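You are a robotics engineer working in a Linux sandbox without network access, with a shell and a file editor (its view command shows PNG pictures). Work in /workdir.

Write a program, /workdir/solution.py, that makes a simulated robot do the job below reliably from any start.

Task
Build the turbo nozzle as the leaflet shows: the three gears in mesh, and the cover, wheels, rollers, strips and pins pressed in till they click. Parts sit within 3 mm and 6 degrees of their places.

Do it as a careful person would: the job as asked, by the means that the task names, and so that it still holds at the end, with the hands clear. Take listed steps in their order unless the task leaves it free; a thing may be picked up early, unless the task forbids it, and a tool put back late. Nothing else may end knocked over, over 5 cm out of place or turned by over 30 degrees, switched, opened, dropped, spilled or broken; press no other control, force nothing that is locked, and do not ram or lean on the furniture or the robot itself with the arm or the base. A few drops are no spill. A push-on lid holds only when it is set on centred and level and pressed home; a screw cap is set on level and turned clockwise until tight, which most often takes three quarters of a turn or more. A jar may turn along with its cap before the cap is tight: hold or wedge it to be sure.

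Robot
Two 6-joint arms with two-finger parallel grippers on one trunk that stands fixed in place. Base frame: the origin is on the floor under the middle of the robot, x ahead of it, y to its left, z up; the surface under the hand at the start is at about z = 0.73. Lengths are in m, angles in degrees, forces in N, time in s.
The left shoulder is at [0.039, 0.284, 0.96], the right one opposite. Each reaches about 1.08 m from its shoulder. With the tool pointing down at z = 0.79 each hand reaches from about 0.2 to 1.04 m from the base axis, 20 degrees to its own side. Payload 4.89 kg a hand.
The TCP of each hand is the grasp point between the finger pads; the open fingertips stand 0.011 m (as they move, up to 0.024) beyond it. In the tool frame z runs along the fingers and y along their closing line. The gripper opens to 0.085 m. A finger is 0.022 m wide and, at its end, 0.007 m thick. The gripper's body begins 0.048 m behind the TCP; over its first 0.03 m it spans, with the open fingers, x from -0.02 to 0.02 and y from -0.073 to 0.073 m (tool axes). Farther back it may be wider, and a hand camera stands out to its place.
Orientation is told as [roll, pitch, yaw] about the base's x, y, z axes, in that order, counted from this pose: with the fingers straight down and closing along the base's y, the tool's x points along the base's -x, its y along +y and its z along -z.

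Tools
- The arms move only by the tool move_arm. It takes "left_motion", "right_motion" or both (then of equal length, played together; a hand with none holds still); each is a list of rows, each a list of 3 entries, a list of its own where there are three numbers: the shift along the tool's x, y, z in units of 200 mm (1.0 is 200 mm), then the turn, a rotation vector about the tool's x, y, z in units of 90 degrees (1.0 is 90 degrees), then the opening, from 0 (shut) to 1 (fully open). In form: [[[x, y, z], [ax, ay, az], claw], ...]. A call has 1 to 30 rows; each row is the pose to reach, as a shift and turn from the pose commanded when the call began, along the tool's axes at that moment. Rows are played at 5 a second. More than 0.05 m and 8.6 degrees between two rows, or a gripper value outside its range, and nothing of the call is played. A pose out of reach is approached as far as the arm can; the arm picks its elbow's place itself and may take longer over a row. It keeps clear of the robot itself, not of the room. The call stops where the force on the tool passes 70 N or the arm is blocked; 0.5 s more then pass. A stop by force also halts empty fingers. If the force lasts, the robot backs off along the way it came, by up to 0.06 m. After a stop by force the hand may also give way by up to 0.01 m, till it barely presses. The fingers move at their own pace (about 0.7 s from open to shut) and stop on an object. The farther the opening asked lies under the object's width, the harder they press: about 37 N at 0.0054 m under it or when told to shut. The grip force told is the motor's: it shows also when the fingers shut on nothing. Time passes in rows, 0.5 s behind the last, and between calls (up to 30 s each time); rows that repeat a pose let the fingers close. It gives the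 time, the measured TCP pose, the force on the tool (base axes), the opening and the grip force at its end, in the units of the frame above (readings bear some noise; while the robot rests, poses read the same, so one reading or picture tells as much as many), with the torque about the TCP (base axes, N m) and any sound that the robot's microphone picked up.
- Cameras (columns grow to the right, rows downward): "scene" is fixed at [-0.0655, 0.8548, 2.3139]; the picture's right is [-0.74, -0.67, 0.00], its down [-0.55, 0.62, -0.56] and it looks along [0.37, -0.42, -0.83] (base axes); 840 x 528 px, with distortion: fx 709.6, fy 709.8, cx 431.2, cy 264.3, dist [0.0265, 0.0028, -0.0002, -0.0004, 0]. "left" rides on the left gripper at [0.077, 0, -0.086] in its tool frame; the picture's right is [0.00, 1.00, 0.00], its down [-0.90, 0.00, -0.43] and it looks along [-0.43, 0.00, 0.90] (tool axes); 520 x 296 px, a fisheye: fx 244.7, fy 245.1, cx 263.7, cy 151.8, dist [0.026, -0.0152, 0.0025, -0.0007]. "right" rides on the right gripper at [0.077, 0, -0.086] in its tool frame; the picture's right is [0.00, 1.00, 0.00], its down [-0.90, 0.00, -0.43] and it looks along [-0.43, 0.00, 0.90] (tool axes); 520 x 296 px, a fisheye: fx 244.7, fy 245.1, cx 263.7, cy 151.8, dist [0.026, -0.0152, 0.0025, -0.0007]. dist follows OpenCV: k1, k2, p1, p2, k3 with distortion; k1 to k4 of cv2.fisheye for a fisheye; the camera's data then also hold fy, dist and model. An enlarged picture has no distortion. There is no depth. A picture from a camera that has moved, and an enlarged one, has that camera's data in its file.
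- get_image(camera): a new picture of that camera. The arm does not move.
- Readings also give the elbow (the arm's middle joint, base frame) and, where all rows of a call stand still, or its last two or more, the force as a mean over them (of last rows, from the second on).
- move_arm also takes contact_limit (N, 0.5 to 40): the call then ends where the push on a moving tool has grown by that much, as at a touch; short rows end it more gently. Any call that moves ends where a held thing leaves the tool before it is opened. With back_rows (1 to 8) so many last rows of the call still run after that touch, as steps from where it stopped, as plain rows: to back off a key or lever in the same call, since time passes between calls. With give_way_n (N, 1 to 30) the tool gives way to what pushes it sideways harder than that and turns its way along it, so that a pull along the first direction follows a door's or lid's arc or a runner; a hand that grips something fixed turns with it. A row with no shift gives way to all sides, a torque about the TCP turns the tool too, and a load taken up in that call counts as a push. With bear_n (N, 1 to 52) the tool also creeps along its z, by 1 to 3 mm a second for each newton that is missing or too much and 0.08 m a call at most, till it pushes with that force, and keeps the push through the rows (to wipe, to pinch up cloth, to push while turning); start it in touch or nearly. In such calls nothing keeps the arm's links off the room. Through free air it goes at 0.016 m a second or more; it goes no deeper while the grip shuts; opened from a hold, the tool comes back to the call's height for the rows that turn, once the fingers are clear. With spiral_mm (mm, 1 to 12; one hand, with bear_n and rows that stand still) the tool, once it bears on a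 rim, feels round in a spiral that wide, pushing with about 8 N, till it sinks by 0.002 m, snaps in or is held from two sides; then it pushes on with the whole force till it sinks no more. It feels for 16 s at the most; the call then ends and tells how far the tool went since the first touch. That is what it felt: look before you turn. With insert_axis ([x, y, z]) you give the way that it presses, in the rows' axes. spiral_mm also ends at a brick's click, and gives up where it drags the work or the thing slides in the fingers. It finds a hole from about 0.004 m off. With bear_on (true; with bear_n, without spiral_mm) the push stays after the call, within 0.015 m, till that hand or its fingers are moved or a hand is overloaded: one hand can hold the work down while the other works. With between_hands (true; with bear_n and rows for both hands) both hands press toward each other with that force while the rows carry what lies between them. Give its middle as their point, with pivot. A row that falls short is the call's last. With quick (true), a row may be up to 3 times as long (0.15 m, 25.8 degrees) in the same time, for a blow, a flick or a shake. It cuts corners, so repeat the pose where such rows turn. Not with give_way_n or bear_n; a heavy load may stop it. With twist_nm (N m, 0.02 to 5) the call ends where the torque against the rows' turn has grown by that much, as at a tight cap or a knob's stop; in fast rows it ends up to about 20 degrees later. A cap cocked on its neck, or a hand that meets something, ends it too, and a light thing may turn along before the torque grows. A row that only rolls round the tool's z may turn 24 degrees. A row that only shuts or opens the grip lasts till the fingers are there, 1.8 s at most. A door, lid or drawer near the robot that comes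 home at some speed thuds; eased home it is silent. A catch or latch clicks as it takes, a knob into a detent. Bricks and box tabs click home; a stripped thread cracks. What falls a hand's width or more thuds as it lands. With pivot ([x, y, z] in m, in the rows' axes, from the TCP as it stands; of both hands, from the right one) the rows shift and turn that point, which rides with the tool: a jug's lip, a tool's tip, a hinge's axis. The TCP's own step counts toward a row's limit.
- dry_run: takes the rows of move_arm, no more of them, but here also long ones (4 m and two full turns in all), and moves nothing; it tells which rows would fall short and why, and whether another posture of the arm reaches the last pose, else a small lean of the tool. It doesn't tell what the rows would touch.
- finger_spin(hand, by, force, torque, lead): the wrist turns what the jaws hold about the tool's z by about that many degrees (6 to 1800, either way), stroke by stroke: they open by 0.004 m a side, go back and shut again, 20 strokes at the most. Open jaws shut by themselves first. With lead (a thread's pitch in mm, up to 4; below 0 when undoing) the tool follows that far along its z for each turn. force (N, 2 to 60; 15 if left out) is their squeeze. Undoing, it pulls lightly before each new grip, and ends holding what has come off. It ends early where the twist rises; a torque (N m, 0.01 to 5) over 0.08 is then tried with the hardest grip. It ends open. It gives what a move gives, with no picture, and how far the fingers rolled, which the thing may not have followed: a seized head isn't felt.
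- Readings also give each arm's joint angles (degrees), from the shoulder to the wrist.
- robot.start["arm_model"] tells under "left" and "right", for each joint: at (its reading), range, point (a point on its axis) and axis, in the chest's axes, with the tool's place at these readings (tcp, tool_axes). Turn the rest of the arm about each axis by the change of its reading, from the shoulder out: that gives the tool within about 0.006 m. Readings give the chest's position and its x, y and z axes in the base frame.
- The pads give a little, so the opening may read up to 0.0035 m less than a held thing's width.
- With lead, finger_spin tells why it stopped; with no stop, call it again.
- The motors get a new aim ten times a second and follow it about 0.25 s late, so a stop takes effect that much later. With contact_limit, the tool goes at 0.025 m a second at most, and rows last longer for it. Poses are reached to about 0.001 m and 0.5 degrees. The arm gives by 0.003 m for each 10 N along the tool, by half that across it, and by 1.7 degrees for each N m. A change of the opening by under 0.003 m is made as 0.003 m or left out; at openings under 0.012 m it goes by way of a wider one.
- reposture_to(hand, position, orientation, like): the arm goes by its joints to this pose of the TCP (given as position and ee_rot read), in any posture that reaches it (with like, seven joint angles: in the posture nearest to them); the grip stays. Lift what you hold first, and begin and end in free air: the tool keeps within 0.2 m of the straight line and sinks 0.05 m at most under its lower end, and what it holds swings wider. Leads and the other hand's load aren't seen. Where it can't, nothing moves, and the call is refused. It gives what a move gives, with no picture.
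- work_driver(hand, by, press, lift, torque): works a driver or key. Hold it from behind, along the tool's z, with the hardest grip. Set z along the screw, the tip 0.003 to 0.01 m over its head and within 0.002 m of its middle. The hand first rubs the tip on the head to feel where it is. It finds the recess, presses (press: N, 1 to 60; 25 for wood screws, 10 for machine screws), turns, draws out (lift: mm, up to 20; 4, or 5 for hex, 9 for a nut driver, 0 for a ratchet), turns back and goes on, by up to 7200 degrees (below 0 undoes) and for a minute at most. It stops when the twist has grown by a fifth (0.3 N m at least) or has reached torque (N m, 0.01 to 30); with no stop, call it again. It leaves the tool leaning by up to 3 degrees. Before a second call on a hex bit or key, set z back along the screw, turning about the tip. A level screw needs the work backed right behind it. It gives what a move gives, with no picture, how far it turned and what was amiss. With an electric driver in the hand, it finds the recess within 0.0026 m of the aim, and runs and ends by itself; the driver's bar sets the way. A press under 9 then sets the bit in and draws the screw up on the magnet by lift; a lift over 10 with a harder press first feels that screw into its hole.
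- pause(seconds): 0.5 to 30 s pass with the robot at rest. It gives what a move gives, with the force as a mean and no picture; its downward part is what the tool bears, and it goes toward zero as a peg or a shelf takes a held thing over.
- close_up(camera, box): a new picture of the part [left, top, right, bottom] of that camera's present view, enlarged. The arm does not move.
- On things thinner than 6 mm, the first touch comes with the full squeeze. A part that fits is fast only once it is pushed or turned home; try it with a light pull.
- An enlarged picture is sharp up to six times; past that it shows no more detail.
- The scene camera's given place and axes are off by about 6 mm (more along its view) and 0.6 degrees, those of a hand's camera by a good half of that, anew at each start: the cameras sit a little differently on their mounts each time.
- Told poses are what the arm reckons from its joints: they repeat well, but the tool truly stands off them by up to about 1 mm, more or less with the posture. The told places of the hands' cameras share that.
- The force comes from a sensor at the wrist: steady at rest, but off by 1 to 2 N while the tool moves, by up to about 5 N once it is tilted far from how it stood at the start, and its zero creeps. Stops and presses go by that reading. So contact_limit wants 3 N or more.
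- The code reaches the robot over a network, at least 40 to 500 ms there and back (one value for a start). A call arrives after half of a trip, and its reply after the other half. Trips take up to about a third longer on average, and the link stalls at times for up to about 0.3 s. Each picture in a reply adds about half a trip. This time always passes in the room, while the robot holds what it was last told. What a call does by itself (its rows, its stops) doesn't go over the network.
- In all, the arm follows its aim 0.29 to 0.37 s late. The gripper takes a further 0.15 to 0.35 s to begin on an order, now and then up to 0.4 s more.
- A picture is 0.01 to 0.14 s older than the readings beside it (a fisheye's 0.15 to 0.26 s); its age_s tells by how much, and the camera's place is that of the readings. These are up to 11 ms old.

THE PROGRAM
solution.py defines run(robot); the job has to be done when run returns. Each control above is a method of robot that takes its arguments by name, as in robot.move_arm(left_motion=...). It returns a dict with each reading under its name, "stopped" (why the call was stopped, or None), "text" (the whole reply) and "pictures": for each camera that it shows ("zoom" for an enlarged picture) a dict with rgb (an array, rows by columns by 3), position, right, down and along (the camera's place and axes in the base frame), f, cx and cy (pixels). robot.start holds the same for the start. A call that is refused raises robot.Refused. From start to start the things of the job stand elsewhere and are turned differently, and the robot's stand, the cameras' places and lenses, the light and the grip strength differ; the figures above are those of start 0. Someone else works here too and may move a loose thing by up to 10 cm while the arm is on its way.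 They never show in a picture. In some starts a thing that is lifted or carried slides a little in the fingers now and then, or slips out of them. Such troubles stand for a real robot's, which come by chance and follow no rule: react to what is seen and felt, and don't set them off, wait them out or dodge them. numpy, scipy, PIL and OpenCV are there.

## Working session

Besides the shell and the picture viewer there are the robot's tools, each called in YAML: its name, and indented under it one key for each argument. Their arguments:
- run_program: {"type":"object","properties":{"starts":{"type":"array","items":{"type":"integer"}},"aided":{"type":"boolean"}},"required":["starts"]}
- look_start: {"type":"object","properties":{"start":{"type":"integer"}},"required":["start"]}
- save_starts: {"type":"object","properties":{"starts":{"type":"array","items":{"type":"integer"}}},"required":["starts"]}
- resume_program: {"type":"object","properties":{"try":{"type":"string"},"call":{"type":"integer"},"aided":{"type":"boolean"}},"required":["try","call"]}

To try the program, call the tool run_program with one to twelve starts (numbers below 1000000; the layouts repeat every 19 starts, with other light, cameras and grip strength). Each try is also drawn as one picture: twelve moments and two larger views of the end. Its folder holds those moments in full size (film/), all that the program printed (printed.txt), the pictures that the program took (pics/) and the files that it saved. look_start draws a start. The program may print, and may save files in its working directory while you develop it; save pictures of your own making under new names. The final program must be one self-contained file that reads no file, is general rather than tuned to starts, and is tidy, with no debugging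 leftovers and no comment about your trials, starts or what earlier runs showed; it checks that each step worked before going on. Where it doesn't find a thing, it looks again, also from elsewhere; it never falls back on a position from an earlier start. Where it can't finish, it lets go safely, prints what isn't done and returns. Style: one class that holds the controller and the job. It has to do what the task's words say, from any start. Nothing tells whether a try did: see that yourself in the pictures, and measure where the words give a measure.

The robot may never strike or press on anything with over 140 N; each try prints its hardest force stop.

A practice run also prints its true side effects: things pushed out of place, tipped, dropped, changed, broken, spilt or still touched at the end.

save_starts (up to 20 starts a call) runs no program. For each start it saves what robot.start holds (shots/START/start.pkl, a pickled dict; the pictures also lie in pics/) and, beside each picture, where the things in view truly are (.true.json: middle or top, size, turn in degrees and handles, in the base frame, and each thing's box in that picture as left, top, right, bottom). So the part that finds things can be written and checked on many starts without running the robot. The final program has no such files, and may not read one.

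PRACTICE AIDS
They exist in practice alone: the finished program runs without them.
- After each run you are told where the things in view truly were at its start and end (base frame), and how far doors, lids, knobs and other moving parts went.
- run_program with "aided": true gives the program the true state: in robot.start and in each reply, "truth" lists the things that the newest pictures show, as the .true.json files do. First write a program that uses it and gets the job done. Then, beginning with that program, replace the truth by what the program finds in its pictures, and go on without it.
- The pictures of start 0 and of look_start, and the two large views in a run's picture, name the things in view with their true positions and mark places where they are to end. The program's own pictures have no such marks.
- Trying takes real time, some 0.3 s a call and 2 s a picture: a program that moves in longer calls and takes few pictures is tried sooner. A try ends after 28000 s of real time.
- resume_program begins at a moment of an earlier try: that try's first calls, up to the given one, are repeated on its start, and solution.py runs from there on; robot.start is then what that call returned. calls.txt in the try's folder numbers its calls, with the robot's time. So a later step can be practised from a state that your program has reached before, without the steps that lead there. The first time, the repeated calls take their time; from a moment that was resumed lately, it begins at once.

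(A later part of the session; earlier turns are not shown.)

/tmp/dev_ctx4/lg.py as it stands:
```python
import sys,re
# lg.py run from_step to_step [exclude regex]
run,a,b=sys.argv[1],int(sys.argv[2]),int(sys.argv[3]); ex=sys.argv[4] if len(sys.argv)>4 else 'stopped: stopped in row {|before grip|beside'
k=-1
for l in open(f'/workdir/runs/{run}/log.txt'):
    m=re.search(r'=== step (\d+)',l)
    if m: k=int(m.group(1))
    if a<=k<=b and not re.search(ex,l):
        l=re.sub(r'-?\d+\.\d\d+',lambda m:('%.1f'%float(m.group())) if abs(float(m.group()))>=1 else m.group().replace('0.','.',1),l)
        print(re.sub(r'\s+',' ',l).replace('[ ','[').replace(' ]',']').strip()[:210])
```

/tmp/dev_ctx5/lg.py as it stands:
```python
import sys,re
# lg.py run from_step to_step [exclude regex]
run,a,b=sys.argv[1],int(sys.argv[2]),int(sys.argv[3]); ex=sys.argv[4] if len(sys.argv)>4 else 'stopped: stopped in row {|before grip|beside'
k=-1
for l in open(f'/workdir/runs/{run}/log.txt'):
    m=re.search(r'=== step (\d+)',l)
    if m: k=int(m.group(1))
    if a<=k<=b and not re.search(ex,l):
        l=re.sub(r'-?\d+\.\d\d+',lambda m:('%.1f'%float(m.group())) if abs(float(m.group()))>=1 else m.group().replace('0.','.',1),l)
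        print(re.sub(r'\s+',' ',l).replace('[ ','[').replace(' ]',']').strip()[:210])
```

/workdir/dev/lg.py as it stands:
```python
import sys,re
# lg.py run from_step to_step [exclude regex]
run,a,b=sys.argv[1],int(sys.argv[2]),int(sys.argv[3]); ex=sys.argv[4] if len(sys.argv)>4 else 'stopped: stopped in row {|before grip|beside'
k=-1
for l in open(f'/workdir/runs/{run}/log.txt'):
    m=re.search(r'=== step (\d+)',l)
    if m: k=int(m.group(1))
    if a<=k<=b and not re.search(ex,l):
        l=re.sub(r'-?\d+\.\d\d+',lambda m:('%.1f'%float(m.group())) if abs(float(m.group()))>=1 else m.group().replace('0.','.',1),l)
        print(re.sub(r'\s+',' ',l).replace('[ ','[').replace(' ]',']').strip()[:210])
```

run_program:
  starts: [38,46,47,48,49,50,51,52,53,54,55,56]

```text
start 38: the program ran to its end; ended at 1283 s after 530 calls; force stops 0; side effects: none; picture: runs/020_start38/film.png
truly, at the start (base frame, m): white bearing block middle [0.587, 0.433, 0.759], turned -54.0 degrees; white bearing block middle [0.504, 0.358, 0.747], turned -161.0 degrees; brush roll middle [0.925, 0.405, 0.746], turned -78.0 degrees; idler gear middle [0.654, 0.344, 0.755], turned 116.0 degrees; yellow turbine middle [0.69, 0.247, 0.764], turned -90.0 degrees; nozzle sole middle [0.77, -0.195, 0.755], turned -90.0 degrees; large rear wheel middle [0.782, 0.006, 0.753], turned -157.0 degrees; small blue roller middle [0.64, -0.136, 0.751], turned 40.0 degrees; bristle strip middle [0.499, -0.011, 0.743], turned -125.0 degrees; red lock pin middle [0.491, -0.165, 0.746], turned 169.0 degrees; large rear wheel middle [0.661, -0.24, 0.753], turned -157.0 degrees; small blue roller middle [0.599, -0.217, 0.751], turned 95.0 degrees; bristle strip middle [0.582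, -0.337, 0.748], turned 94.0 degrees; red lock pin middle [0.649, -0.344, 0.751], turned 58.0 degrees; clear turbine cover middle [0.511, 0.261, 0.755], turned 167.0 degrees; nozzle housing middle [0.639, 0.04, 0.763], turned -90.0 degrees
truly, at the end (base frame, m): white bearing block middle [0.592, -0.056, 0.763], turned -90.0 degrees; white bearing block middle [0.592, 0.138, 0.763], turned -90.0 degrees; brush roll middle [0.592, 0.04, 0.768], turned -90.0 degrees; idler gear middle [0.623, 0.007, 0.768], turned 90.0 degrees; yellow turbine middle [0.644, 0.033, 0.768], turned -90.0 degrees; nozzle sole middle [0.592, 0.04, 0.773], turned -90.0 degrees; large rear wheel middle [0.662, 0.128, 0.77], turned -90.0 degrees; small blue roller middle [0.553, 0.12, 0.779], turned 90.0 degrees; bristle strip middle [0.629, -0.052, 0.771], turned -90.0 degrees; red lock pin middle [0.592, 0.162, 0.767], turned 125.0 degrees; large rear wheel middle [0.663, -0.048, 0.77], turned 90.0 degrees; small blue roller middle [0.554, -0.04, 0.779], turned 90.0 degrees; bristle strip middle [0.628, 0.132, 0.771], turned 90.0 degrees; red lock pin middle [0.593, -0.082, 0.767], turned -76.0 degrees; clear turbine cover middle [0.648, 0.04, 0.777], turned -90.0 degrees
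The turbo nozzle is built.

start 46: the program ran to its end; ended at 823 s after 386 calls; force stops 0; side effects: none; picture: runs/020_start46/film.png
truly, at the start (base frame, m): white bearing block middle [0.665, 0.15, 0.759], turned 12.0 degrees; white bearing block middle [0.578, 0.112, 0.736], turned 179.0 degrees; brush roll middle [0.929, 0.255, 0.755], turned 157.0 degrees; idler gear middle [0.816, 0.333, 0.755], turned 145.0 degrees; yellow turbine middle [0.763, 0.16, 0.762], turned -81.0 degrees; nozzle sole middle [0.87, -0.295, 0.755], turned -90.0 degrees; large rear wheel middle [0.79, -0.26, 0.763], turned -90.0 degrees; small blue roller middle [0.723, -0.227, 0.751], turned 82.0 degrees; bristle strip middle [0.769, -0.44, 0.748], turned 166.0 degrees; red lock pin middle [0.641, -0.308, 0.751], turned -135.0 degrees; large rear wheel middle [0.79, -0.33, 0.763], turned -90.0 degrees; small blue roller middle [0.754, -0.362, 0.751], turned 0.0 degrees; bristle strip middle [0.621, -0.456, 0.748], turned 88.0 degrees; red lock pin middle [0.597, -0.223, 0.739], turned -140.0 degrees; clear turbine cover middle [0.637, 0.272, 0.758], turned 90.0 degrees; nozzle housing middle [0.739, -0.06, 0.763], turned -90.0 degrees
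truly, at the end (base frame, m): white bearing block middle [0.692, -0.156, 0.763], turned 90.0 degrees; white bearing block middle [0.692, 0.038, 0.763], turned -90.0 degrees; brush roll middle [0.692, -0.059, 0.768], turned -90.0 degrees; idler gear middle [0.723, -0.093, 0.768], turned 90.0 degrees; yellow turbine middle [0.744, -0.068, 0.768], turned -90.0 degrees; nozzle sole middle [0.693, -0.059, 0.773], turned -90.0 degrees; large rear wheel middle [0.762, -0.147, 0.77], turned -90.0 degrees; small blue roller middle [0.653, 0.021, 0.779], turned 90.0 degrees; bristle strip middle [0.728, -0.151, 0.771], turned 90.0 degrees; red lock pin middle [0.692, -0.181, 0.767], turned -88.0 degrees; large rear wheel middle [0.762, 0.029, 0.77], turned -90.0 degrees; small blue roller middle [0.653, -0.139, 0.779], turned 90.0 degrees; bristle strip middle [0.728, 0.033, 0.771], turned 90.0 degrees; red lock pin middle [0.693, 0.063, 0.767], turned 113.0 degrees; clear turbine cover middle [0.747, -0.059, 0.777], turned -90.0 degrees
The turbo nozzle is built.

start 47: the program ran to its end; ended at 1119 s after 456 calls; force stops 0; side effects: none; picture: runs/020_start47/film.png
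truly, at the start (base frame, m): white bearing block middle [0.551, 0.475, 0.736], turned 55.0 degrees; white bearing block middle [0.553, 0.386, 0.759], turned -50.0 degrees; brush roll middle [0.8, 0.341, 0.757], turned -26.0 degrees; idler gear middle [0.656, 0.297, 0.755], turned -137.0 degrees; yellow turbine middle [0.795, 0.005, 0.762], turned -65.0 degrees; nozzle sole middle [0.77, -0.195, 0.755], turned -90.0 degrees; large rear wheel middle [0.703, -0.197, 0.753], turned -27.0 degrees; small blue roller middle [0.62, -0.16, 0.754], turned -90.0 degrees; bristle strip middle [0.582, -0.169, 0.748], turned -96.0 degrees; red lock pin middle [0.803, -0.375, 0.739], turned -118.0 degrees; large rear wheel middle [0.498, -0.156, 0.742], turned -180.0 degrees; small blue roller middle [0.664, -0.292, 0.751], turned 44.0 degrees; bristle strip middle [0.595, -0.35, 0.748], turned 2.0 degrees; red lock pin middle [0.716, -0.326, 0.751], turned -46.0 degrees; clear turbine cover middle [0.51, 0.264, 0.754], turned 34.0 degrees; beige job board middle [0.665, 0.04, 0.748], turned -90.0 degrees
truly, at the end (base frame, m): white bearing block middle [0.592, 0.138, 0.763], turned -90.0 degrees; white bearing block middle [0.592, -0.056, 0.763], turned -90.0 degrees; brush roll middle [0.592, 0.041, 0.768], turned -90.0 degrees; idler gear middle [0.622, 0.007, 0.768], turned -90.0 degrees; yellow turbine middle [0.644, 0.033, 0.768], turned -90.0 degrees; nozzle sole middle [0.592, 0.041, 0.773], turned -90.0 degrees; large rear wheel middle [0.662, -0.047, 0.77], turned 90.0 degrees; small blue roller middle [0.553, 0.121, 0.779], turned -90.0 degrees; bristle strip middle [0.628, 0.133, 0.771], turned -90.0 degrees; red lock pin middle [0.592, -0.081, 0.767],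 turned -130.0 degrees; large rear wheel middle [0.662, 0.129, 0.77], turned -90.0 degrees; small blue roller middle [0.553, -0.039, 0.779], turned -90.0 degrees; bristle strip middle [0.628, -0.051, 0.771], turned -90.0 degrees; red lock pin middle [0.592, 0.163, 0.767], turned 117.0 degrees; clear turbine cover middle [0.647, 0.041, 0.777], turned -90.0 degrees
The turbo nozzle is built.

start 48: the program ran to its end; ended at 1232 s after 473 calls; force stops 0; side effects: none; picture: runs/020_start48/film.png
truly, at the start (base frame, m): white bearing block middle [0.547, 0.234, 0.759], turned 92.0 degrees; white bearing block middle [0.626, 0.291, 0.759], turned -162.0 degrees; brush roll middle [0.77, 0.31, 0.761], turned -90.0 degrees; idler gear middle [0.67, 0.497, 0.739], turned -43.0 degrees; yellow turbine middle [0.69, 0.247, 0.764], turned -90.0 degrees; nozzle sole middle [0.77, -0.195, 0.755], turned -90.0 degrees; large rear wheel middle [0.661, -0.144, 0.753], turned 180.0 degrees; small blue roller middle [0.62, -0.16, 0.754], turned -90.0 degrees; bristle strip middle [0.582, -0.215, 0.748], turned -137.0 degrees; red lock pin middle [0.662, -0.299, 0.751], turned 155.0 degrees; large rear wheel middle [0.52, -0.151, 0.753], turned 180.0 degrees; small blue roller middle [0.667, -0.451, 0.739], turned -144.0 degrees; bristle strip middle [0.445, -0.281, 0.736], turned 62.0 degrees; red lock pin middle [0.617, -0.262, 0.751], turned -173.0 degrees; clear turbine cover middle [0.527, 0.37, 0.758], turned 70.0 degrees; nozzle housing middle [0.639, 0.04, 0.763], turned -90.0 degrees
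truly, at the end (base frame, m): white bearing block middle [0.592, -0.056, 0.763], turned 90.0 degrees; white bearing block middle [0.592, 0.138, 0.763], turned -90.0 degrees; brush roll middle [0.592, 0.041, 0.768], turned -90.0 degrees; idler gear middle [0.622, 0.006, 0.768], turned 90.0 degrees; yellow turbine middle [0.644, 0.032, 0.768], turned -90.0 degrees; nozzle sole middle [0.592, 0.04, 0.773], turned -90.0 degrees; large rear wheel middle [0.662, 0.129, 0.77], turned -90.0 degrees; small blue roller middle [0.553, -0.039, 0.779], turned -90.0 degrees; bristle strip middle [0.628, 0.133, 0.771], turned 90.0 degrees; red lock pin middle [0.592, 0.163, 0.767], turned 121.0 degrees; large rear wheel middle [0.662, -0.047, 0.77], turned 90.0 degrees; small blue roller middle [0.553, 0.121, 0.779], turned -90.0 degrees; bristle strip middle [0.628, -0.051, 0.771], turned 90.0 degrees; red lock pin middle [0.592, -0.081, 0.767], turned 56.0 degrees; clear turbine cover middle [0.647, 0.041, 0.777], turned -90.0 degrees
The turbo nozzle is built.

start 49: the program ran to its end; ended at 1459 s after 633 calls; force stops 0; side effects: none; picture: runs/020_start49/film.png
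truly, at the start (base frame, m): white bearing block middle [0.645, 0.523, 0.736], turned 145.0 degrees; white bearing block middle [0.683, 0.521, 0.736], turned -56.0 degrees; brush roll middle [0.76, 0.463, 0.758], turned -86.0 degrees; idler gear middle [0.88, 0.346, 0.743], turned -65.0 degrees; yellow turbine middle [0.802, 0.299, 0.762], turned 49.0 degrees; nozzle sole middle [0.82, -0.145, 0.755], turned -90.0 degrees; large rear wheel middle [0.74, -0.11, 0.763], turned -90.0 degrees; small blue roller middle [0.853, 0.066, 0.751], turned -122.0 degrees; bristle strip middle [0.554, -0.149, 0.742], turned -90.0 degrees; red lock pin middle [0.693, -0.325, 0.739], turned 63.0 degrees; large rear wheel middle [0.645, -0.148, 0.753], turned 175.0 degrees; small blue roller middle [0.745, -0.283, 0.751], turned 154.0 degrees; bristle strip middle [0.578, -0.33, 0.736], turned 2.0 degrees; red lock pin middle [0.542, -0.038, 0.739], turned -170.0 degrees; clear turbine cover middle [0.559, 0.389, 0.753], turned 118.0 degrees; nozzle housing middle [0.689, 0.09, 0.763], turned -90.0 degrees
truly, at the end (base frame, m): white bearing block middle [0.642, -0.006, 0.763], turned -90.0 degrees; white bearing block middle [0.642, 0.188, 0.763], turned 90.0 degrees; brush roll middle [0.641, 0.091, 0.768], turned -90.0 degrees; idler gear middle [0.673, 0.057, 0.768], turned -90.0 degrees; yellow turbine middle [0.694, 0.083, 0.768], turned -90.0 degrees; nozzle sole middle [0.642, 0.091, 0.773], turned -90.0 degrees; large rear wheel middle [0.712, 0.003, 0.77], turned -90.0 degrees; small blue roller middle [0.603, 0.171, 0.779], turned -90.0 degrees; bristle strip middle [0.678, 0.183, 0.771], turned -90.0 degrees; red lock pin middle [0.793, -0.061, 0.751], turned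 180.0 degrees; large rear wheel middle [0.712, 0.179, 0.77], turned -90.0 degrees; small blue roller middle [0.603, 0.011, 0.779], turned -90.0 degrees; bristle strip middle [0.678, -0.001, 0.771], turned -90.0 degrees; red lock pin middle [0.542, -0.038, 0.739], turned -170.0 degrees; clear turbine cover middle [0.697, 0.091, 0.777], turned -90.0 degrees
Not built in: lock pin, lock pin.

start 50: the program ran to its end; ended at 1054 s after 487 calls; force stops 0; side effects: none; picture: runs/020_start50/film.png
truly, at the start (base frame, m): white bearing block middle [0.42, 0.313, 0.743], turned -93.0 degrees; white bearing block middle [0.558, 0.299, 0.759], turned -143.0 degrees; brush roll middle [0.901, 0.444, 0.746], turned -59.0 degrees; idler gear middle [0.648, 0.407, 0.755], turned -76.0 degrees; yellow turbine middle [0.723, 0.083, 0.762], turned 106.0 degrees; nozzle sole middle [0.72, -0.195, 0.755], turned -90.0 degrees; large rear wheel middle [0.656, -0.19, 0.753], turned -160.0 degrees; small blue roller middle [0.57, -0.16, 0.754], turned -90.0 degrees; bristle strip middle [0.452, -0.105, 0.744], turned -115.0 degrees; red lock pin middle [0.61, -0.403, 0.739], turned -163.0 degrees; large rear wheel middle [0.475, -0.181, 0.753], turned -160.0 degrees; small blue roller middle [0.666, -0.377, 0.739], turned -174.0 degrees; bristle strip middle [0.482, -0.295, 0.748], turned -25.0 degrees; red lock pin middle [0.54, -0.122, 0.751], turned -41.0 degrees; clear turbine cover middle [0.525, 0.415, 0.758], turned -174.0 degrees; beige job board middle [0.615, 0.04, 0.748], turned -90.0 degrees
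truly, at the end (base frame, m): white bearing block middle [0.542, 0.138, 0.763], turned 91.0 degrees; white bearing block middle [0.542, -0.057, 0.763], turned -90.0 degrees; brush roll middle [0.542, 0.041, 0.768], turned -90.0 degrees; idler gear middle [0.573, 0.007, 0.768], turned -90.0 degrees; yellow turbine middle [0.594, 0.033, 0.768], turned -90.0 degrees; nozzle sole middle [0.543, 0.041, 0.773], turned -90.0 degrees; large rear wheel middle [0.613, -0.047, 0.77], turned 90.0 degrees; small blue roller middle [0.504, 0.121, 0.779], turned -90.0 degrees; bristle strip middle [0.579, -0.051, 0.771], turned 90.0 degrees; red lock pin middle [0.543, -0.081, 0.767], turned 117.0 degrees; large rear wheel middle [0.613, 0.129, 0.77], turned 90.0 degrees; small blue roller middle [0.504, -0.039, 0.779], turned -90.0 degrees; bristle strip middle [0.579, 0.133, 0.771], turned -90.0 degrees; red lock pin middle [0.543, 0.163, 0.767], turned 102.0 degrees; clear turbine cover middle [0.598, 0.041, 0.777], turned -90.0 degrees
The turbo nozzle is built.

start 51: the program ran to its end; ended at 1330 s after 614 calls; force stops 0; side effects: none; picture: runs/020_start51/film.png
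truly, at the start (base frame, m): white bearing block middle [0.516, 0.399, 0.759], turned 82.0 degrees; white bearing block middle [0.536, 0.466, 0.759], turned 60.0 degrees; brush roll middle [0.77, 0.36, 0.761], turned -90.0 degrees; idler gear middle [0.721, 0.362, 0.755], turned 32.0 degrees; yellow turbine middle [0.69, 0.297, 0.764], turned -90.0 degrees; nozzle sole middle [0.77, -0.145, 0.755], turned -90.0 degrees; large rear wheel middle [0.69, -0.11, 0.763], turned -90.0 degrees; small blue roller middle [0.791, 0.053, 0.751], turned 151.0 degrees; bristle strip middle [0.741, -0.311, 0.748], turned -10.0 degrees; red lock pin middle [0.658, -0.188, 0.751], turned 134.0 degrees; large rear wheel middle [0.654, -0.299, 0.753], turned -16.0 degrees; small blue roller middle [0.62, -0.18, 0.754], turned -90.0 degrees; bristle strip middle [0.481, -0.206, 0.741], turned -49.0 degrees; red lock pin middle [0.598, -0.085, 0.751], turned 98.0 degrees; clear turbine cover middle [0.612, 0.472, 0.757], turned 91.0 degrees; nozzle housing middle [0.639, 0.09, 0.763], turned -90.0 degrees
truly, at the end (base frame, m): white bearing block middle [0.59, 0.188, 0.763], turned 90.0 degrees; white bearing block middle [0.59, -0.006, 0.763], turned 90.0 degrees; brush roll middle [0.59, 0.091, 0.768], turned -90.0 degrees; idler gear middle [0.621, 0.057, 0.768], turned 90.0 degrees; yellow turbine middle [0.643, 0.083, 0.768], turned -90.0 degrees; nozzle sole middle [0.59, 0.09, 0.773], turned -90.0 degrees; large rear wheel middle [0.66, 0.003, 0.77], turned -90.0 degrees; small blue roller middle [0.551, 0.171, 0.779], turned -90.0 degrees; bristle strip middle [0.627, -0.001, 0.771], turned -90.0 degrees; red lock pin middle [0.74, -0.061, 0.751], turned 180.0 degrees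; large rear wheel middle [0.66, 0.179, 0.77], turned 90.0 degrees; small blue roller middle [0.552, 0.011, 0.779], turned -90.0 degrees; bristle strip middle [0.626, 0.183, 0.771], turned -90.0 degrees; red lock pin middle [0.598, -0.085, 0.751], turned 98.0 degrees; clear turbine cover middle [0.645, 0.091, 0.777], turned -90.0 degrees
Not built in: lock pin, lock pin.

start 52: the program ran to its end; ended at 957 s after 420 calls; force stops 0; side effects: none; picture: runs/020_start52/film.png
truly, at the start (base frame, m): white bearing block middle [0.555, 0.237, 0.759], turned 88.0 degrees; white bearing block middle [0.529, 0.38, 0.759], turned -2.0 degrees; brush roll middle [0.77, 0.26, 0.761], turned -90.0 degrees; idler gear middle [0.729, 0.405, 0.743], turned 55.0 degrees; yellow turbine middle [0.658, 0.199, 0.762], turned 28.0 degrees; nozzle sole middle [0.77, -0.245, 0.755], turned -90.0 degrees; large rear wheel middle [0.715, -0.239, 0.753], turned -163.0 degrees; small blue roller middle [0.655, -0.181, 0.751], turned 94.0 degrees; bristle strip middle [0.513, -0.247, 0.748], turned 138.0 degrees; red lock pin middle [0.479, -0.216, 0.739], turned 86.0 degrees; large rear wheel middle [0.667, -0.303, 0.753], turned -163.0 degrees; small blue roller middle [0.62, -0.28, 0.754], turned -90.0 degrees; bristle strip middle [0.597, -0.438, 0.741], turned -150.0 degrees; red lock pin middle [0.671, -0.39, 0.751], turned -73.0 degrees; clear turbine cover middle [0.505, 0.295, 0.755], turned 13.0 degrees; nozzle housing middle [0.639, -0.01, 0.763], turned -90.0 degrees
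truly, at the end (base frame, m): white bearing block middle [0.592, -0.106, 0.763], turned 90.0 degrees; white bearing block middle [0.592, 0.088, 0.763], turned -90.0 degrees; brush roll middle [0.592, -0.009, 0.768], turned -90.0 degrees; idler gear middle [0.623, -0.043, 0.768], turned 90.0 degrees; yellow turbine middle [0.645, -0.017, 0.768], turned -90.0 degrees; nozzle sole middle [0.592, -0.009, 0.773], turned -90.0 degrees; large rear wheel middle [0.662, -0.097, 0.77], turned 90.0 degrees; small blue roller middle [0.553, 0.071, 0.779], turned -90.0 degrees; bristle strip middle [0.628, -0.101, 0.771], turned 90.0 degrees; red lock pin middle [0.592, 0.113, 0.767], turned 176.0 degrees; large rear wheel middle [0.662, 0.079, 0.77], turned 90.0 degrees; small blue roller middle [0.553, -0.089, 0.779], turned -90.0 degrees; bristle strip middle [0.628, 0.083, 0.771], turned 90.0 degrees; red lock pin middle [0.592, -0.131, 0.767], turned -93.0 degrees; clear turbine cover middle [0.647, -0.009, 0.777], turned -90.0 degrees
The turbo nozzle is built.

start 53: the program ran to its end; ended at 883 s after 371 calls; force stops 0; side effects: none; picture: runs/020_start53/film.png
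truly, at the start (base frame, m): white bearing block middle [0.584, 0.373, 0.736], turned 174.0 degrees; white bearing block middle [0.481, 0.136, 0.736], turned -77.0 degrees; brush roll middle [0.8, 0.273, 0.758], turned 68.0 degrees; idler gear middle [0.698, 0.277, 0.755], turned 127.0 degrees; yellow turbine middle [0.69, 0.148, 0.764], turned -90.0 degrees; nozzle sole middle [0.77, -0.295, 0.755], turned -90.0 degrees; large rear wheel middle [0.69, -0.26, 0.763], turned -90.0 degrees; small blue roller middle [0.633, -0.289, 0.751], turned -102.0 degrees; bristle strip middle [0.498, -0.22, 0.747], turned 90.0 degrees; red lock pin middle [0.729, -0.544, 0.739], turned -116.0 degrees; large rear wheel middle [0.661, -0.387, 0.753], turned -10.0 degrees; small blue roller middle [0.625, -0.452, 0.751], turned 153.0 degrees; bristle strip middle [0.511, -0.438, 0.747], turned 134.0 degrees; red lock pin middle [0.668, -0.453, 0.751], turned 166.0 degrees; clear turbine cover middle [0.535, 0.235, 0.758], turned -82.0 degrees; nozzle housing middle [0.639, -0.06, 0.763], turned -90.0 degrees
truly, at the end (base frame, m): white bearing block middle [0.59, -0.157, 0.763], turned -90.0 degrees; white bearing block middle [0.591, 0.038, 0.763], turned 90.0 degrees; brush roll middle [0.591, -0.06, 0.768], turned -90.0 degrees; idler gear middle [0.62, -0.094, 0.768], turned 90.0 degrees; yellow turbine middle [0.642, -0.068, 0.768], turned -90.0 degrees; nozzle sole middle [0.59, -0.059, 0.773], turned -90.0 degrees; large rear wheel middle [0.66, -0.148, 0.77], turned -90.0 degrees; small blue roller middle [0.552, 0.02, 0.779], turned -91.0 degrees; bristle strip middle [0.627, 0.032, 0.771], turned 90.0 degrees; red lock pin middle [0.589, -0.182, 0.767], turned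 68.0 degrees; large rear wheel middle [0.661, 0.028, 0.77], turned 90.0 degrees; small blue roller middle [0.551, -0.14, 0.779], turned -90.0 degrees; bristle strip middle [0.626, -0.152, 0.771], turned 90.0 degrees; red lock pin middle [0.591, 0.062, 0.767], turned 116.0 degrees; clear turbine cover middle [0.645, -0.06, 0.777], turned -90.0 degrees
The turbo nozzle is built.

start 54: the program ran to its end; ended at 1012 s after 495 calls; force stops 0; side effects: none; picture: runs/020_start54/film.png
truly, at the start (base frame, m): white bearing block middle [0.503, 0.272, 0.759], turned -52.0 degrees; white bearing block middle [0.539, 0.357, 0.747], turned 3.0 degrees; brush roll middle [0.879, 0.203, 0.746], turned 23.0 degrees; idler gear middle [0.642, 0.337, 0.755], turned 7.0 degrees; yellow turbine middle [0.639, 0.147, 0.764], turned -90.0 degrees; nozzle sole middle [0.72, -0.295, 0.755], turned -90.0 degrees; large rear wheel middle [0.64, -0.26, 0.763], turned -90.0 degrees; small blue roller middle [0.57, -0.26, 0.754], turned -90.0 degrees; bristle strip middle [0.452, -0.243, 0.745], turned 132.0 degrees; red lock pin middle [0.571, -0.396, 0.759], turned -109.0 degrees; large rear wheel middle [0.624, -0.366, 0.753], turned -160.0 degrees; small blue roller middle [0.526, -0.312, 0.751], turned 51.0 degrees; bristle strip middle [0.455, -0.401, 0.745], turned -7.0 degrees; red lock pin middle [0.673, -0.48, 0.739], turned -136.0 degrees; clear turbine cover middle [0.504, 0.145, 0.758], turned -121.0 degrees; nozzle housing middle [0.589, -0.06, 0.763], turned -90.0 degrees
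truly, at the end (base frame, m): white bearing block middle [0.542, 0.037, 0.763], turned -90.0 degrees; white bearing block middle [0.542, -0.157, 0.763], turned -90.0 degrees; brush roll middle [0.542, -0.059, 0.768], turned -90.0 degrees; idler gear middle [0.573, -0.094, 0.768], turned 90.0 degrees; yellow turbine middle [0.595, -0.068, 0.768], turned -90.0 degrees; nozzle sole middle [0.542, -0.06, 0.773], turned -90.0 degrees; large rear wheel middle [0.612, -0.148, 0.77], turned -90.0 degrees; small blue roller middle [0.503, 0.02, 0.779], turned -90.0 degrees; bristle strip middle [0.578, 0.032, 0.771], turned 90.0 degrees; red lock pin middle [0.543, -0.182, 0.767], turned 175.0 degrees; large rear wheel middle [0.612, 0.028, 0.77], turned 90.0 degrees; small blue roller middle [0.503, -0.14, 0.779], turned 90.0 degrees; bristle strip middle [0.578, -0.152, 0.771], turned 90.0 degrees; red lock pin middle [0.542, 0.062, 0.767], turned 159.0 degrees; clear turbine cover middle [0.597, -0.06, 0.777], turned -90.0 degrees
The turbo nozzle is built.

start 55: the program ran to its end; ended at 1015 s after 429 calls; force stops 0; side effects: none; picture: runs/020_start55/film.png
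truly, at the start (base frame, m): white bearing block middle [0.74, 0.237, 0.759], turned 157.0 degrees; white bearing block middle [0.627, 0.273, 0.759], turned -133.0 degrees; brush roll middle [0.87, 0.21, 0.761], turned -90.0 degrees; idler gear middle [0.824, 0.289, 0.755], turned 17.0 degrees; yellow turbine middle [0.79, 0.148, 0.764], turned -90.0 degrees; nozzle sole middle [0.87, -0.295, 0.755], turned -90.0 degrees; large rear wheel middle [0.895, -0.126, 0.753], turned -30.0 degrees; small blue roller middle [0.744, -0.228, 0.751], turned 166.0 degrees; bristle strip middle [0.67, -0.25, 0.748], turned -133.0 degrees; red lock pin middle [0.744, -0.442, 0.751], turned 12.0 degrees; large rear wheel middle [0.768, -0.301, 0.753], turned -30.0 degrees; small blue roller middle [0.601, -0.265, 0.739], turned -85.0 degrees; bristle strip middle [0.586, -0.444, 0.742], turned 156.0 degrees; red lock pin middle [0.695, -0.326, 0.751], turned 24.0 degrees; clear turbine cover middle [0.667, 0.121, 0.758], turned 0.0 degrees; nozzle housing middle [0.739, -0.06, 0.763], turned -90.0 degrees
truly, at the end (base frame, m): white bearing block middle [0.69, 0.037, 0.763], turned 90.0 degrees; white bearing block middle [0.691, -0.157, 0.763], turned -89.0 degrees; brush roll middle [0.691, -0.06, 0.768], turned -90.0 degrees; yellow turbine middle [0.743, -0.068, 0.768], turned -90.0 degrees; nozzle sole middle [0.69, -0.061, 0.773], turned -90.0 degrees; large rear wheel middle [0.76, 0.028, 0.77], turned 91.0 degrees; small blue roller middle [0.652, -0.141, 0.779], turned -90.0 degrees; bristle strip middle [0.727, -0.152, 0.771], turned -90.0 degrees; red lock pin middle [0.689, 0.061, 0.767], turned 116.0 degrees; large rear wheel middle [0.761, -0.148, 0.77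], turned 90.0 degrees; small blue roller middle [0.651, 0.019, 0.779], turned -90.0 degrees; bristle strip middle [0.726, 0.032, 0.771], turned 90.0 degrees; red lock pin middle [0.691, -0.183, 0.767], turned -73.0 degrees; clear turbine cover middle [0.745, -0.06, 0.777], turned -90.0 degrees
The turbo nozzle is built.

start 56: the program ran to its end; ended at 1039 s after 424 calls; force stops 0; side effects: none; picture: runs/020_start56/film.png
truly, at the start (base frame, m): white bearing block middle [0.653, 0.38, 0.736], turned 53.0 degrees; white bearing block middle [0.734, 0.217, 0.759], turned -87.0 degrees; brush roll middle [0.87, 0.21, 0.761], turned -90.0 degrees; idler gear middle [0.783, 0.334, 0.755], turned -66.0 degrees; yellow turbine middle [0.71, 0.146, 0.762], turned 103.0 degrees; nozzle sole middle [0.87, -0.295, 0.755], turned -90.0 degrees; large rear wheel middle [0.766, -0.237, 0.753], turned -174.0 degrees; small blue roller middle [0.72, -0.26, 0.754], turned -90.0 degrees; bristle strip middle [0.635, -0.262, 0.748], turned -125.0 degrees; red lock pin middle [0.698, -0.303, 0.751], turned 103.0 degrees; large rear wheel middle [0.76, -0.468, 0.744], turned -90.0 degrees; small blue roller middle [0.574, -0.195, 0.739], turned -30.0 degrees; bristle strip middle [0.516, -0.359, 0.736], turned -56.0 degrees; red lock pin middle [0.754, -0.424, 0.751], turned -128.0 degrees; clear turbine cover middle [0.591, 0.26, 0.753], turned -93.0 degrees; nozzle housing middle [0.739, -0.06, 0.763], turned -90.0 degrees
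truly, at the end (base frame, m): white bearing block middle [0.691, 0.038, 0.763], turned 90.0 degrees; white bearing block middle [0.691, -0.156, 0.763], turned -90.0 degrees; brush roll middle [0.691, -0.059, 0.768], turned -90.0 degrees; idler gear middle [0.722, -0.093, 0.768], turned -90.0 degrees; yellow turbine middle [0.744, -0.067, 0.768], turned -90.0 degrees; nozzle sole middle [0.691, -0.06, 0.773], turned -90.0 degrees; large rear wheel middle [0.762, 0.029, 0.77], turned -90.0 degrees; small blue roller middle [0.653, 0.021, 0.779], turned -90.0 degrees; bristle strip middle [0.727, -0.151, 0.771], turned -90.0 degrees; red lock pin middle [0.691, -0.181, 0.767], turned -108.0 degrees; large rear wheel middle [0.761, -0.147, 0.77], turned -91.0 degrees; small blue roller middle [0.652, -0.139, 0.779], turned 89.0 degrees; bristle strip middle [0.728, 0.033, 0.771], turned 90.0 degrees; red lock pin middle [0.692, 0.063, 0.767], turned 118.0 degrees; clear turbine cover middle [0.746, -0.059, 0.777], turned -90.0 degrees
The turbo nozzle is built.
```

```bash
cd /workdir; python3 dev/st.py 020; python3 dev/lg.py 020_start49 12 14 'scan|inspect|before grip|gripped|beside|stopped: the tool t' | cut -c1-170 | head -70
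```

```text
38 0:Fhl 1:Fhl 4:…F~ 9:vF~ 10:vDLvF 11:…vDL.vF 14:?F
46 
47 13:vvF
48 8:vv~F 9:vF~ 13:?vvF 14:…F
49 1:FDL.vF 8:vvLvvF 9:.?????…vF~l
50 5:F24^~l^l^l^l^~CAF 9:vF~ 14:Fs
51 2:Fl^l^l^l^l^~s^s^AF~CAF 3:F~ 8:vv~F 9:vvF
52 9:NvvF
53 8:F~~ 14:Fs
54 4:F~~hl^~hl^~l^hl^l^s^~s^A~F 5:Fl^l^l^l^l^s24^~CAF 8:v~F
55 4:Fhl^l^hl^ 8:vFl 9:v~~F 13:Fs
56 2:Fl 8:vF~ 9:vF~
1043 === step 12 sole call 452 real 2726 cpu 168
1056 way round [.75 .61]
1056 plan right final c8.3 w13 8/ 0> 8/ 0 open 25 20 to [0. 0. 29.3] tip [-21.5 3.0 10.9] pic 153
1070 in hand [.17 .14 -.06 .16 -0.4 -.09] .76 300 pic 155
1076 in hand [.05 .21 -.03 -.02 .09 -.01] .85 321 pic 156
1076 housing here [-.07 1.5 -.11 .03 .04 -.06] .58 516
1083 stopped: stopped in row {'contact_limit': 5} [-.36 .13 2.9 .03 -.06 -.09]
1083 touch [-.36 .13 .93 .03 -.06 -.09] F [0.1 -0.4 2.3] at [-53. 39.] w 12.7
1086 housing here [-.12 1.5 -.25 0. .03 -.12] .53 444
1086 seated [-0.3 -.06 .83 .24 -.24 .05] .83 382 off 1.5 pic 157
1086 === step 13 lock pin call 472 real 2844 cpu 176
1094 plan right VIA c14.4 w18 -29/22>-22/ 0 open 26 25 to [170. -317. 7.8] tip [0. -7.2 .13] pic 159
1115 stopped: stopped in row {'contact_limit': 5} [-0.7 .05 .45 -.29 -0.1 .08]
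1118 in hand [-.39 -.12 .63 .14 -.04 .34] .80 117 pic 161
1127 in hand [-.06 .59 .45 -.21 .03 -.51] .76 127 pic 162
1131 stopped: stopped in row {'contact_limit': 3} [-.06 .24 4.3 -0. -0. .33]
1131 touch [-.06 .24 .31 -0. -0. .33] [1. -1.2 0.1]
1141 plan right VIA c0.5 w18 0/ 0> 0/ 0 open 30 25 to [150. -157. 7.8] tip [0. -.75 -5.5] pic 164
1156 in hand [-.31 .32 .13 0. .06 .14] .77 129 pic 166
1163 in hand [-0. 0. .17 -0. .01 .03] .76 129 pic 167
1167 stopped: stopped in row {'contact_limit': 3} [.36 .49 4.0 -.13 -0. -.03]
1167 touch [.36 .49 -.05 -.13 -0. -.03] [0.8 -1.1 0.8]
1176 plan right VIA c0.5 w18 0/ 0> 0/ 0 open 30 25 to [170. -317. 7.8] tip [0. -.75 5.5] pic 169
1192 in hand [-.32 .21 -0.3 0. .06 -.11] .80 113 pic 171
1198 in hand [.03 .13 -.12 -0. .02 .01] .78 129 pic 172
1202 stopped: stopped in row {'contact_limit': 3} [-.08 -.28 3.8 -.19 -0. .05]
1202 touch [-.08 -.28 -.21 -.19 -0. .05] [-0.2 -1.2 0.6]
1212 plan right VIA c0.5 w18 -0/ 0> 0/ 0 open 30 25 to [150. -157. 7.8] tip [0. -.75 -5.5] pic 174
1227 in hand [-.22 .24 .39 -0. .02 -.14] .81 112 pic 176
1234 in hand [-.03 -0. .11 0. .02 .01] .79 112 pic 177
1237 stopped: stopped in row {'contact_limit': 3} [.13 .18 3.9 .01 0. -.22]
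1237 touch [.13 .18 -.08 .01 0. -.22] [0.5 -1.1 0.4]
1247 plan right VIA c0.5 w18 0/ 0> 0/ 0 open 30 25 to [170. -317. 7.8] tip [0. -.75 5.5] pic 179
1262 in hand [-.02 .38 .27 -0. .12 -.16] .75 129 pic 181
1269 in hand [-.09 .04 -.02 -0. -.07 -.06] .75 129 pic 182
1273 stopped: stopped in row {'contact_limit': 3} [.24 .19 3.8 .12 0. -.13]
1273 touch [.24 .19 -.18 .12 0. -.13] [-0.4 -1.9 0.8]
1282 plan right VIA c0.5 w18 0/ 0> 0/ 0 open 30 25 to [150. -157. 7.8] tip [0. -.75 5.5] pic 184
1298 in hand [-.65 .16 .23 0. -.05 -.16] .82 114 pic 186
1304 in hand [-2.0 .17 -.69 0. -.17 -.07] .75 129 pic 187
1308 stopped: stopped in row {'contact_limit': 3} [0.6 -.38 4.4 .15 -0. -.02]
1308 touch [0.6 -.38 .41 .15 -0. -.02] [-0.4 -1.4 0.7]
1318 plan right VIA c0.5 w18 0/ 0> 0/ 0 open 30 25 to [170. -317. 7.8] tip [0. -.75 5.5] pic 189
1333 in hand [-.36 .16 -.25 -0. -0. .11] .81 114 pic 191
1340 in hand [.14 .27 .05 -0. .06 -0.1] .79 129 pic 192
1344 stopped: stopped in row {'contact_limit': 3} [-.01 -.14 3.7 .43 0. .14]
1344 touch [-.01 -.14 -.29 .43 0. .14] [0.6 -1.5 0.1]
1354 plan right VIA c0.5 w18 0/ 0> 0/ 0 open 30 25 to [150. -157. 7.8] tip [0. -.75 -5.5] pic 194
1369 in hand [-.02 .28 .06 -0. .07 .12] .76 123 pic 196
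1376 in hand [-.01 .12 .08 0. .01 -.06] .74 129 pic 197
1380 stopped: stopped in row {'contact_limit': 3} [.72 -.37 3.8 -.07 -0. -.12]
1380 touch [.72 -.37 -.23 -.07 -0. -.12] [0. -1.4 0.5]
1389 plan right VIA c0.5 w18 0/ 0> 0/ 0 open 30 25 to [170. -317. 7.8] tip [0. -.75 5.5] pic 199
1405 in hand [-.44 .33 .04 -0. .15 -.06] .76 129 pic 201
1412 in hand [.08 -0.1 -.44 -0. -.64 -.01] .80 111 pic 202
1415 stopped: stopped in row {'contact_limit': 3} [-.31 -.37 3.7 .33 0. .02]
1415 touch [-.31 -.37 -.32 .33 0. .02] [0.6 -1.4 0.]
1425 plan right VIA c0.5 w18 0/ 0> 0/ 0 open 30 25 to [150. -157. 7.8] tip [0. -.75 -5.5] pic 204
1441 in hand [-.15 .41 -.29 -0. -.04 .16] .79 129 pic 206
1447 in hand [-.07 -.08 -.04 -0. -.03 -.03] .78 129 pic 207
1451 stopped: stopped in row {'contact_limit': 3} [-.12 -.11 3.8 -.17 -0.1 -.18]
1451 touch [-.12 -.11 -.24 -.17 -0.1 -.18] [0.4 -0.6 1.2]
1454 === step 13 None call 632 real 3750 cpu 217
```

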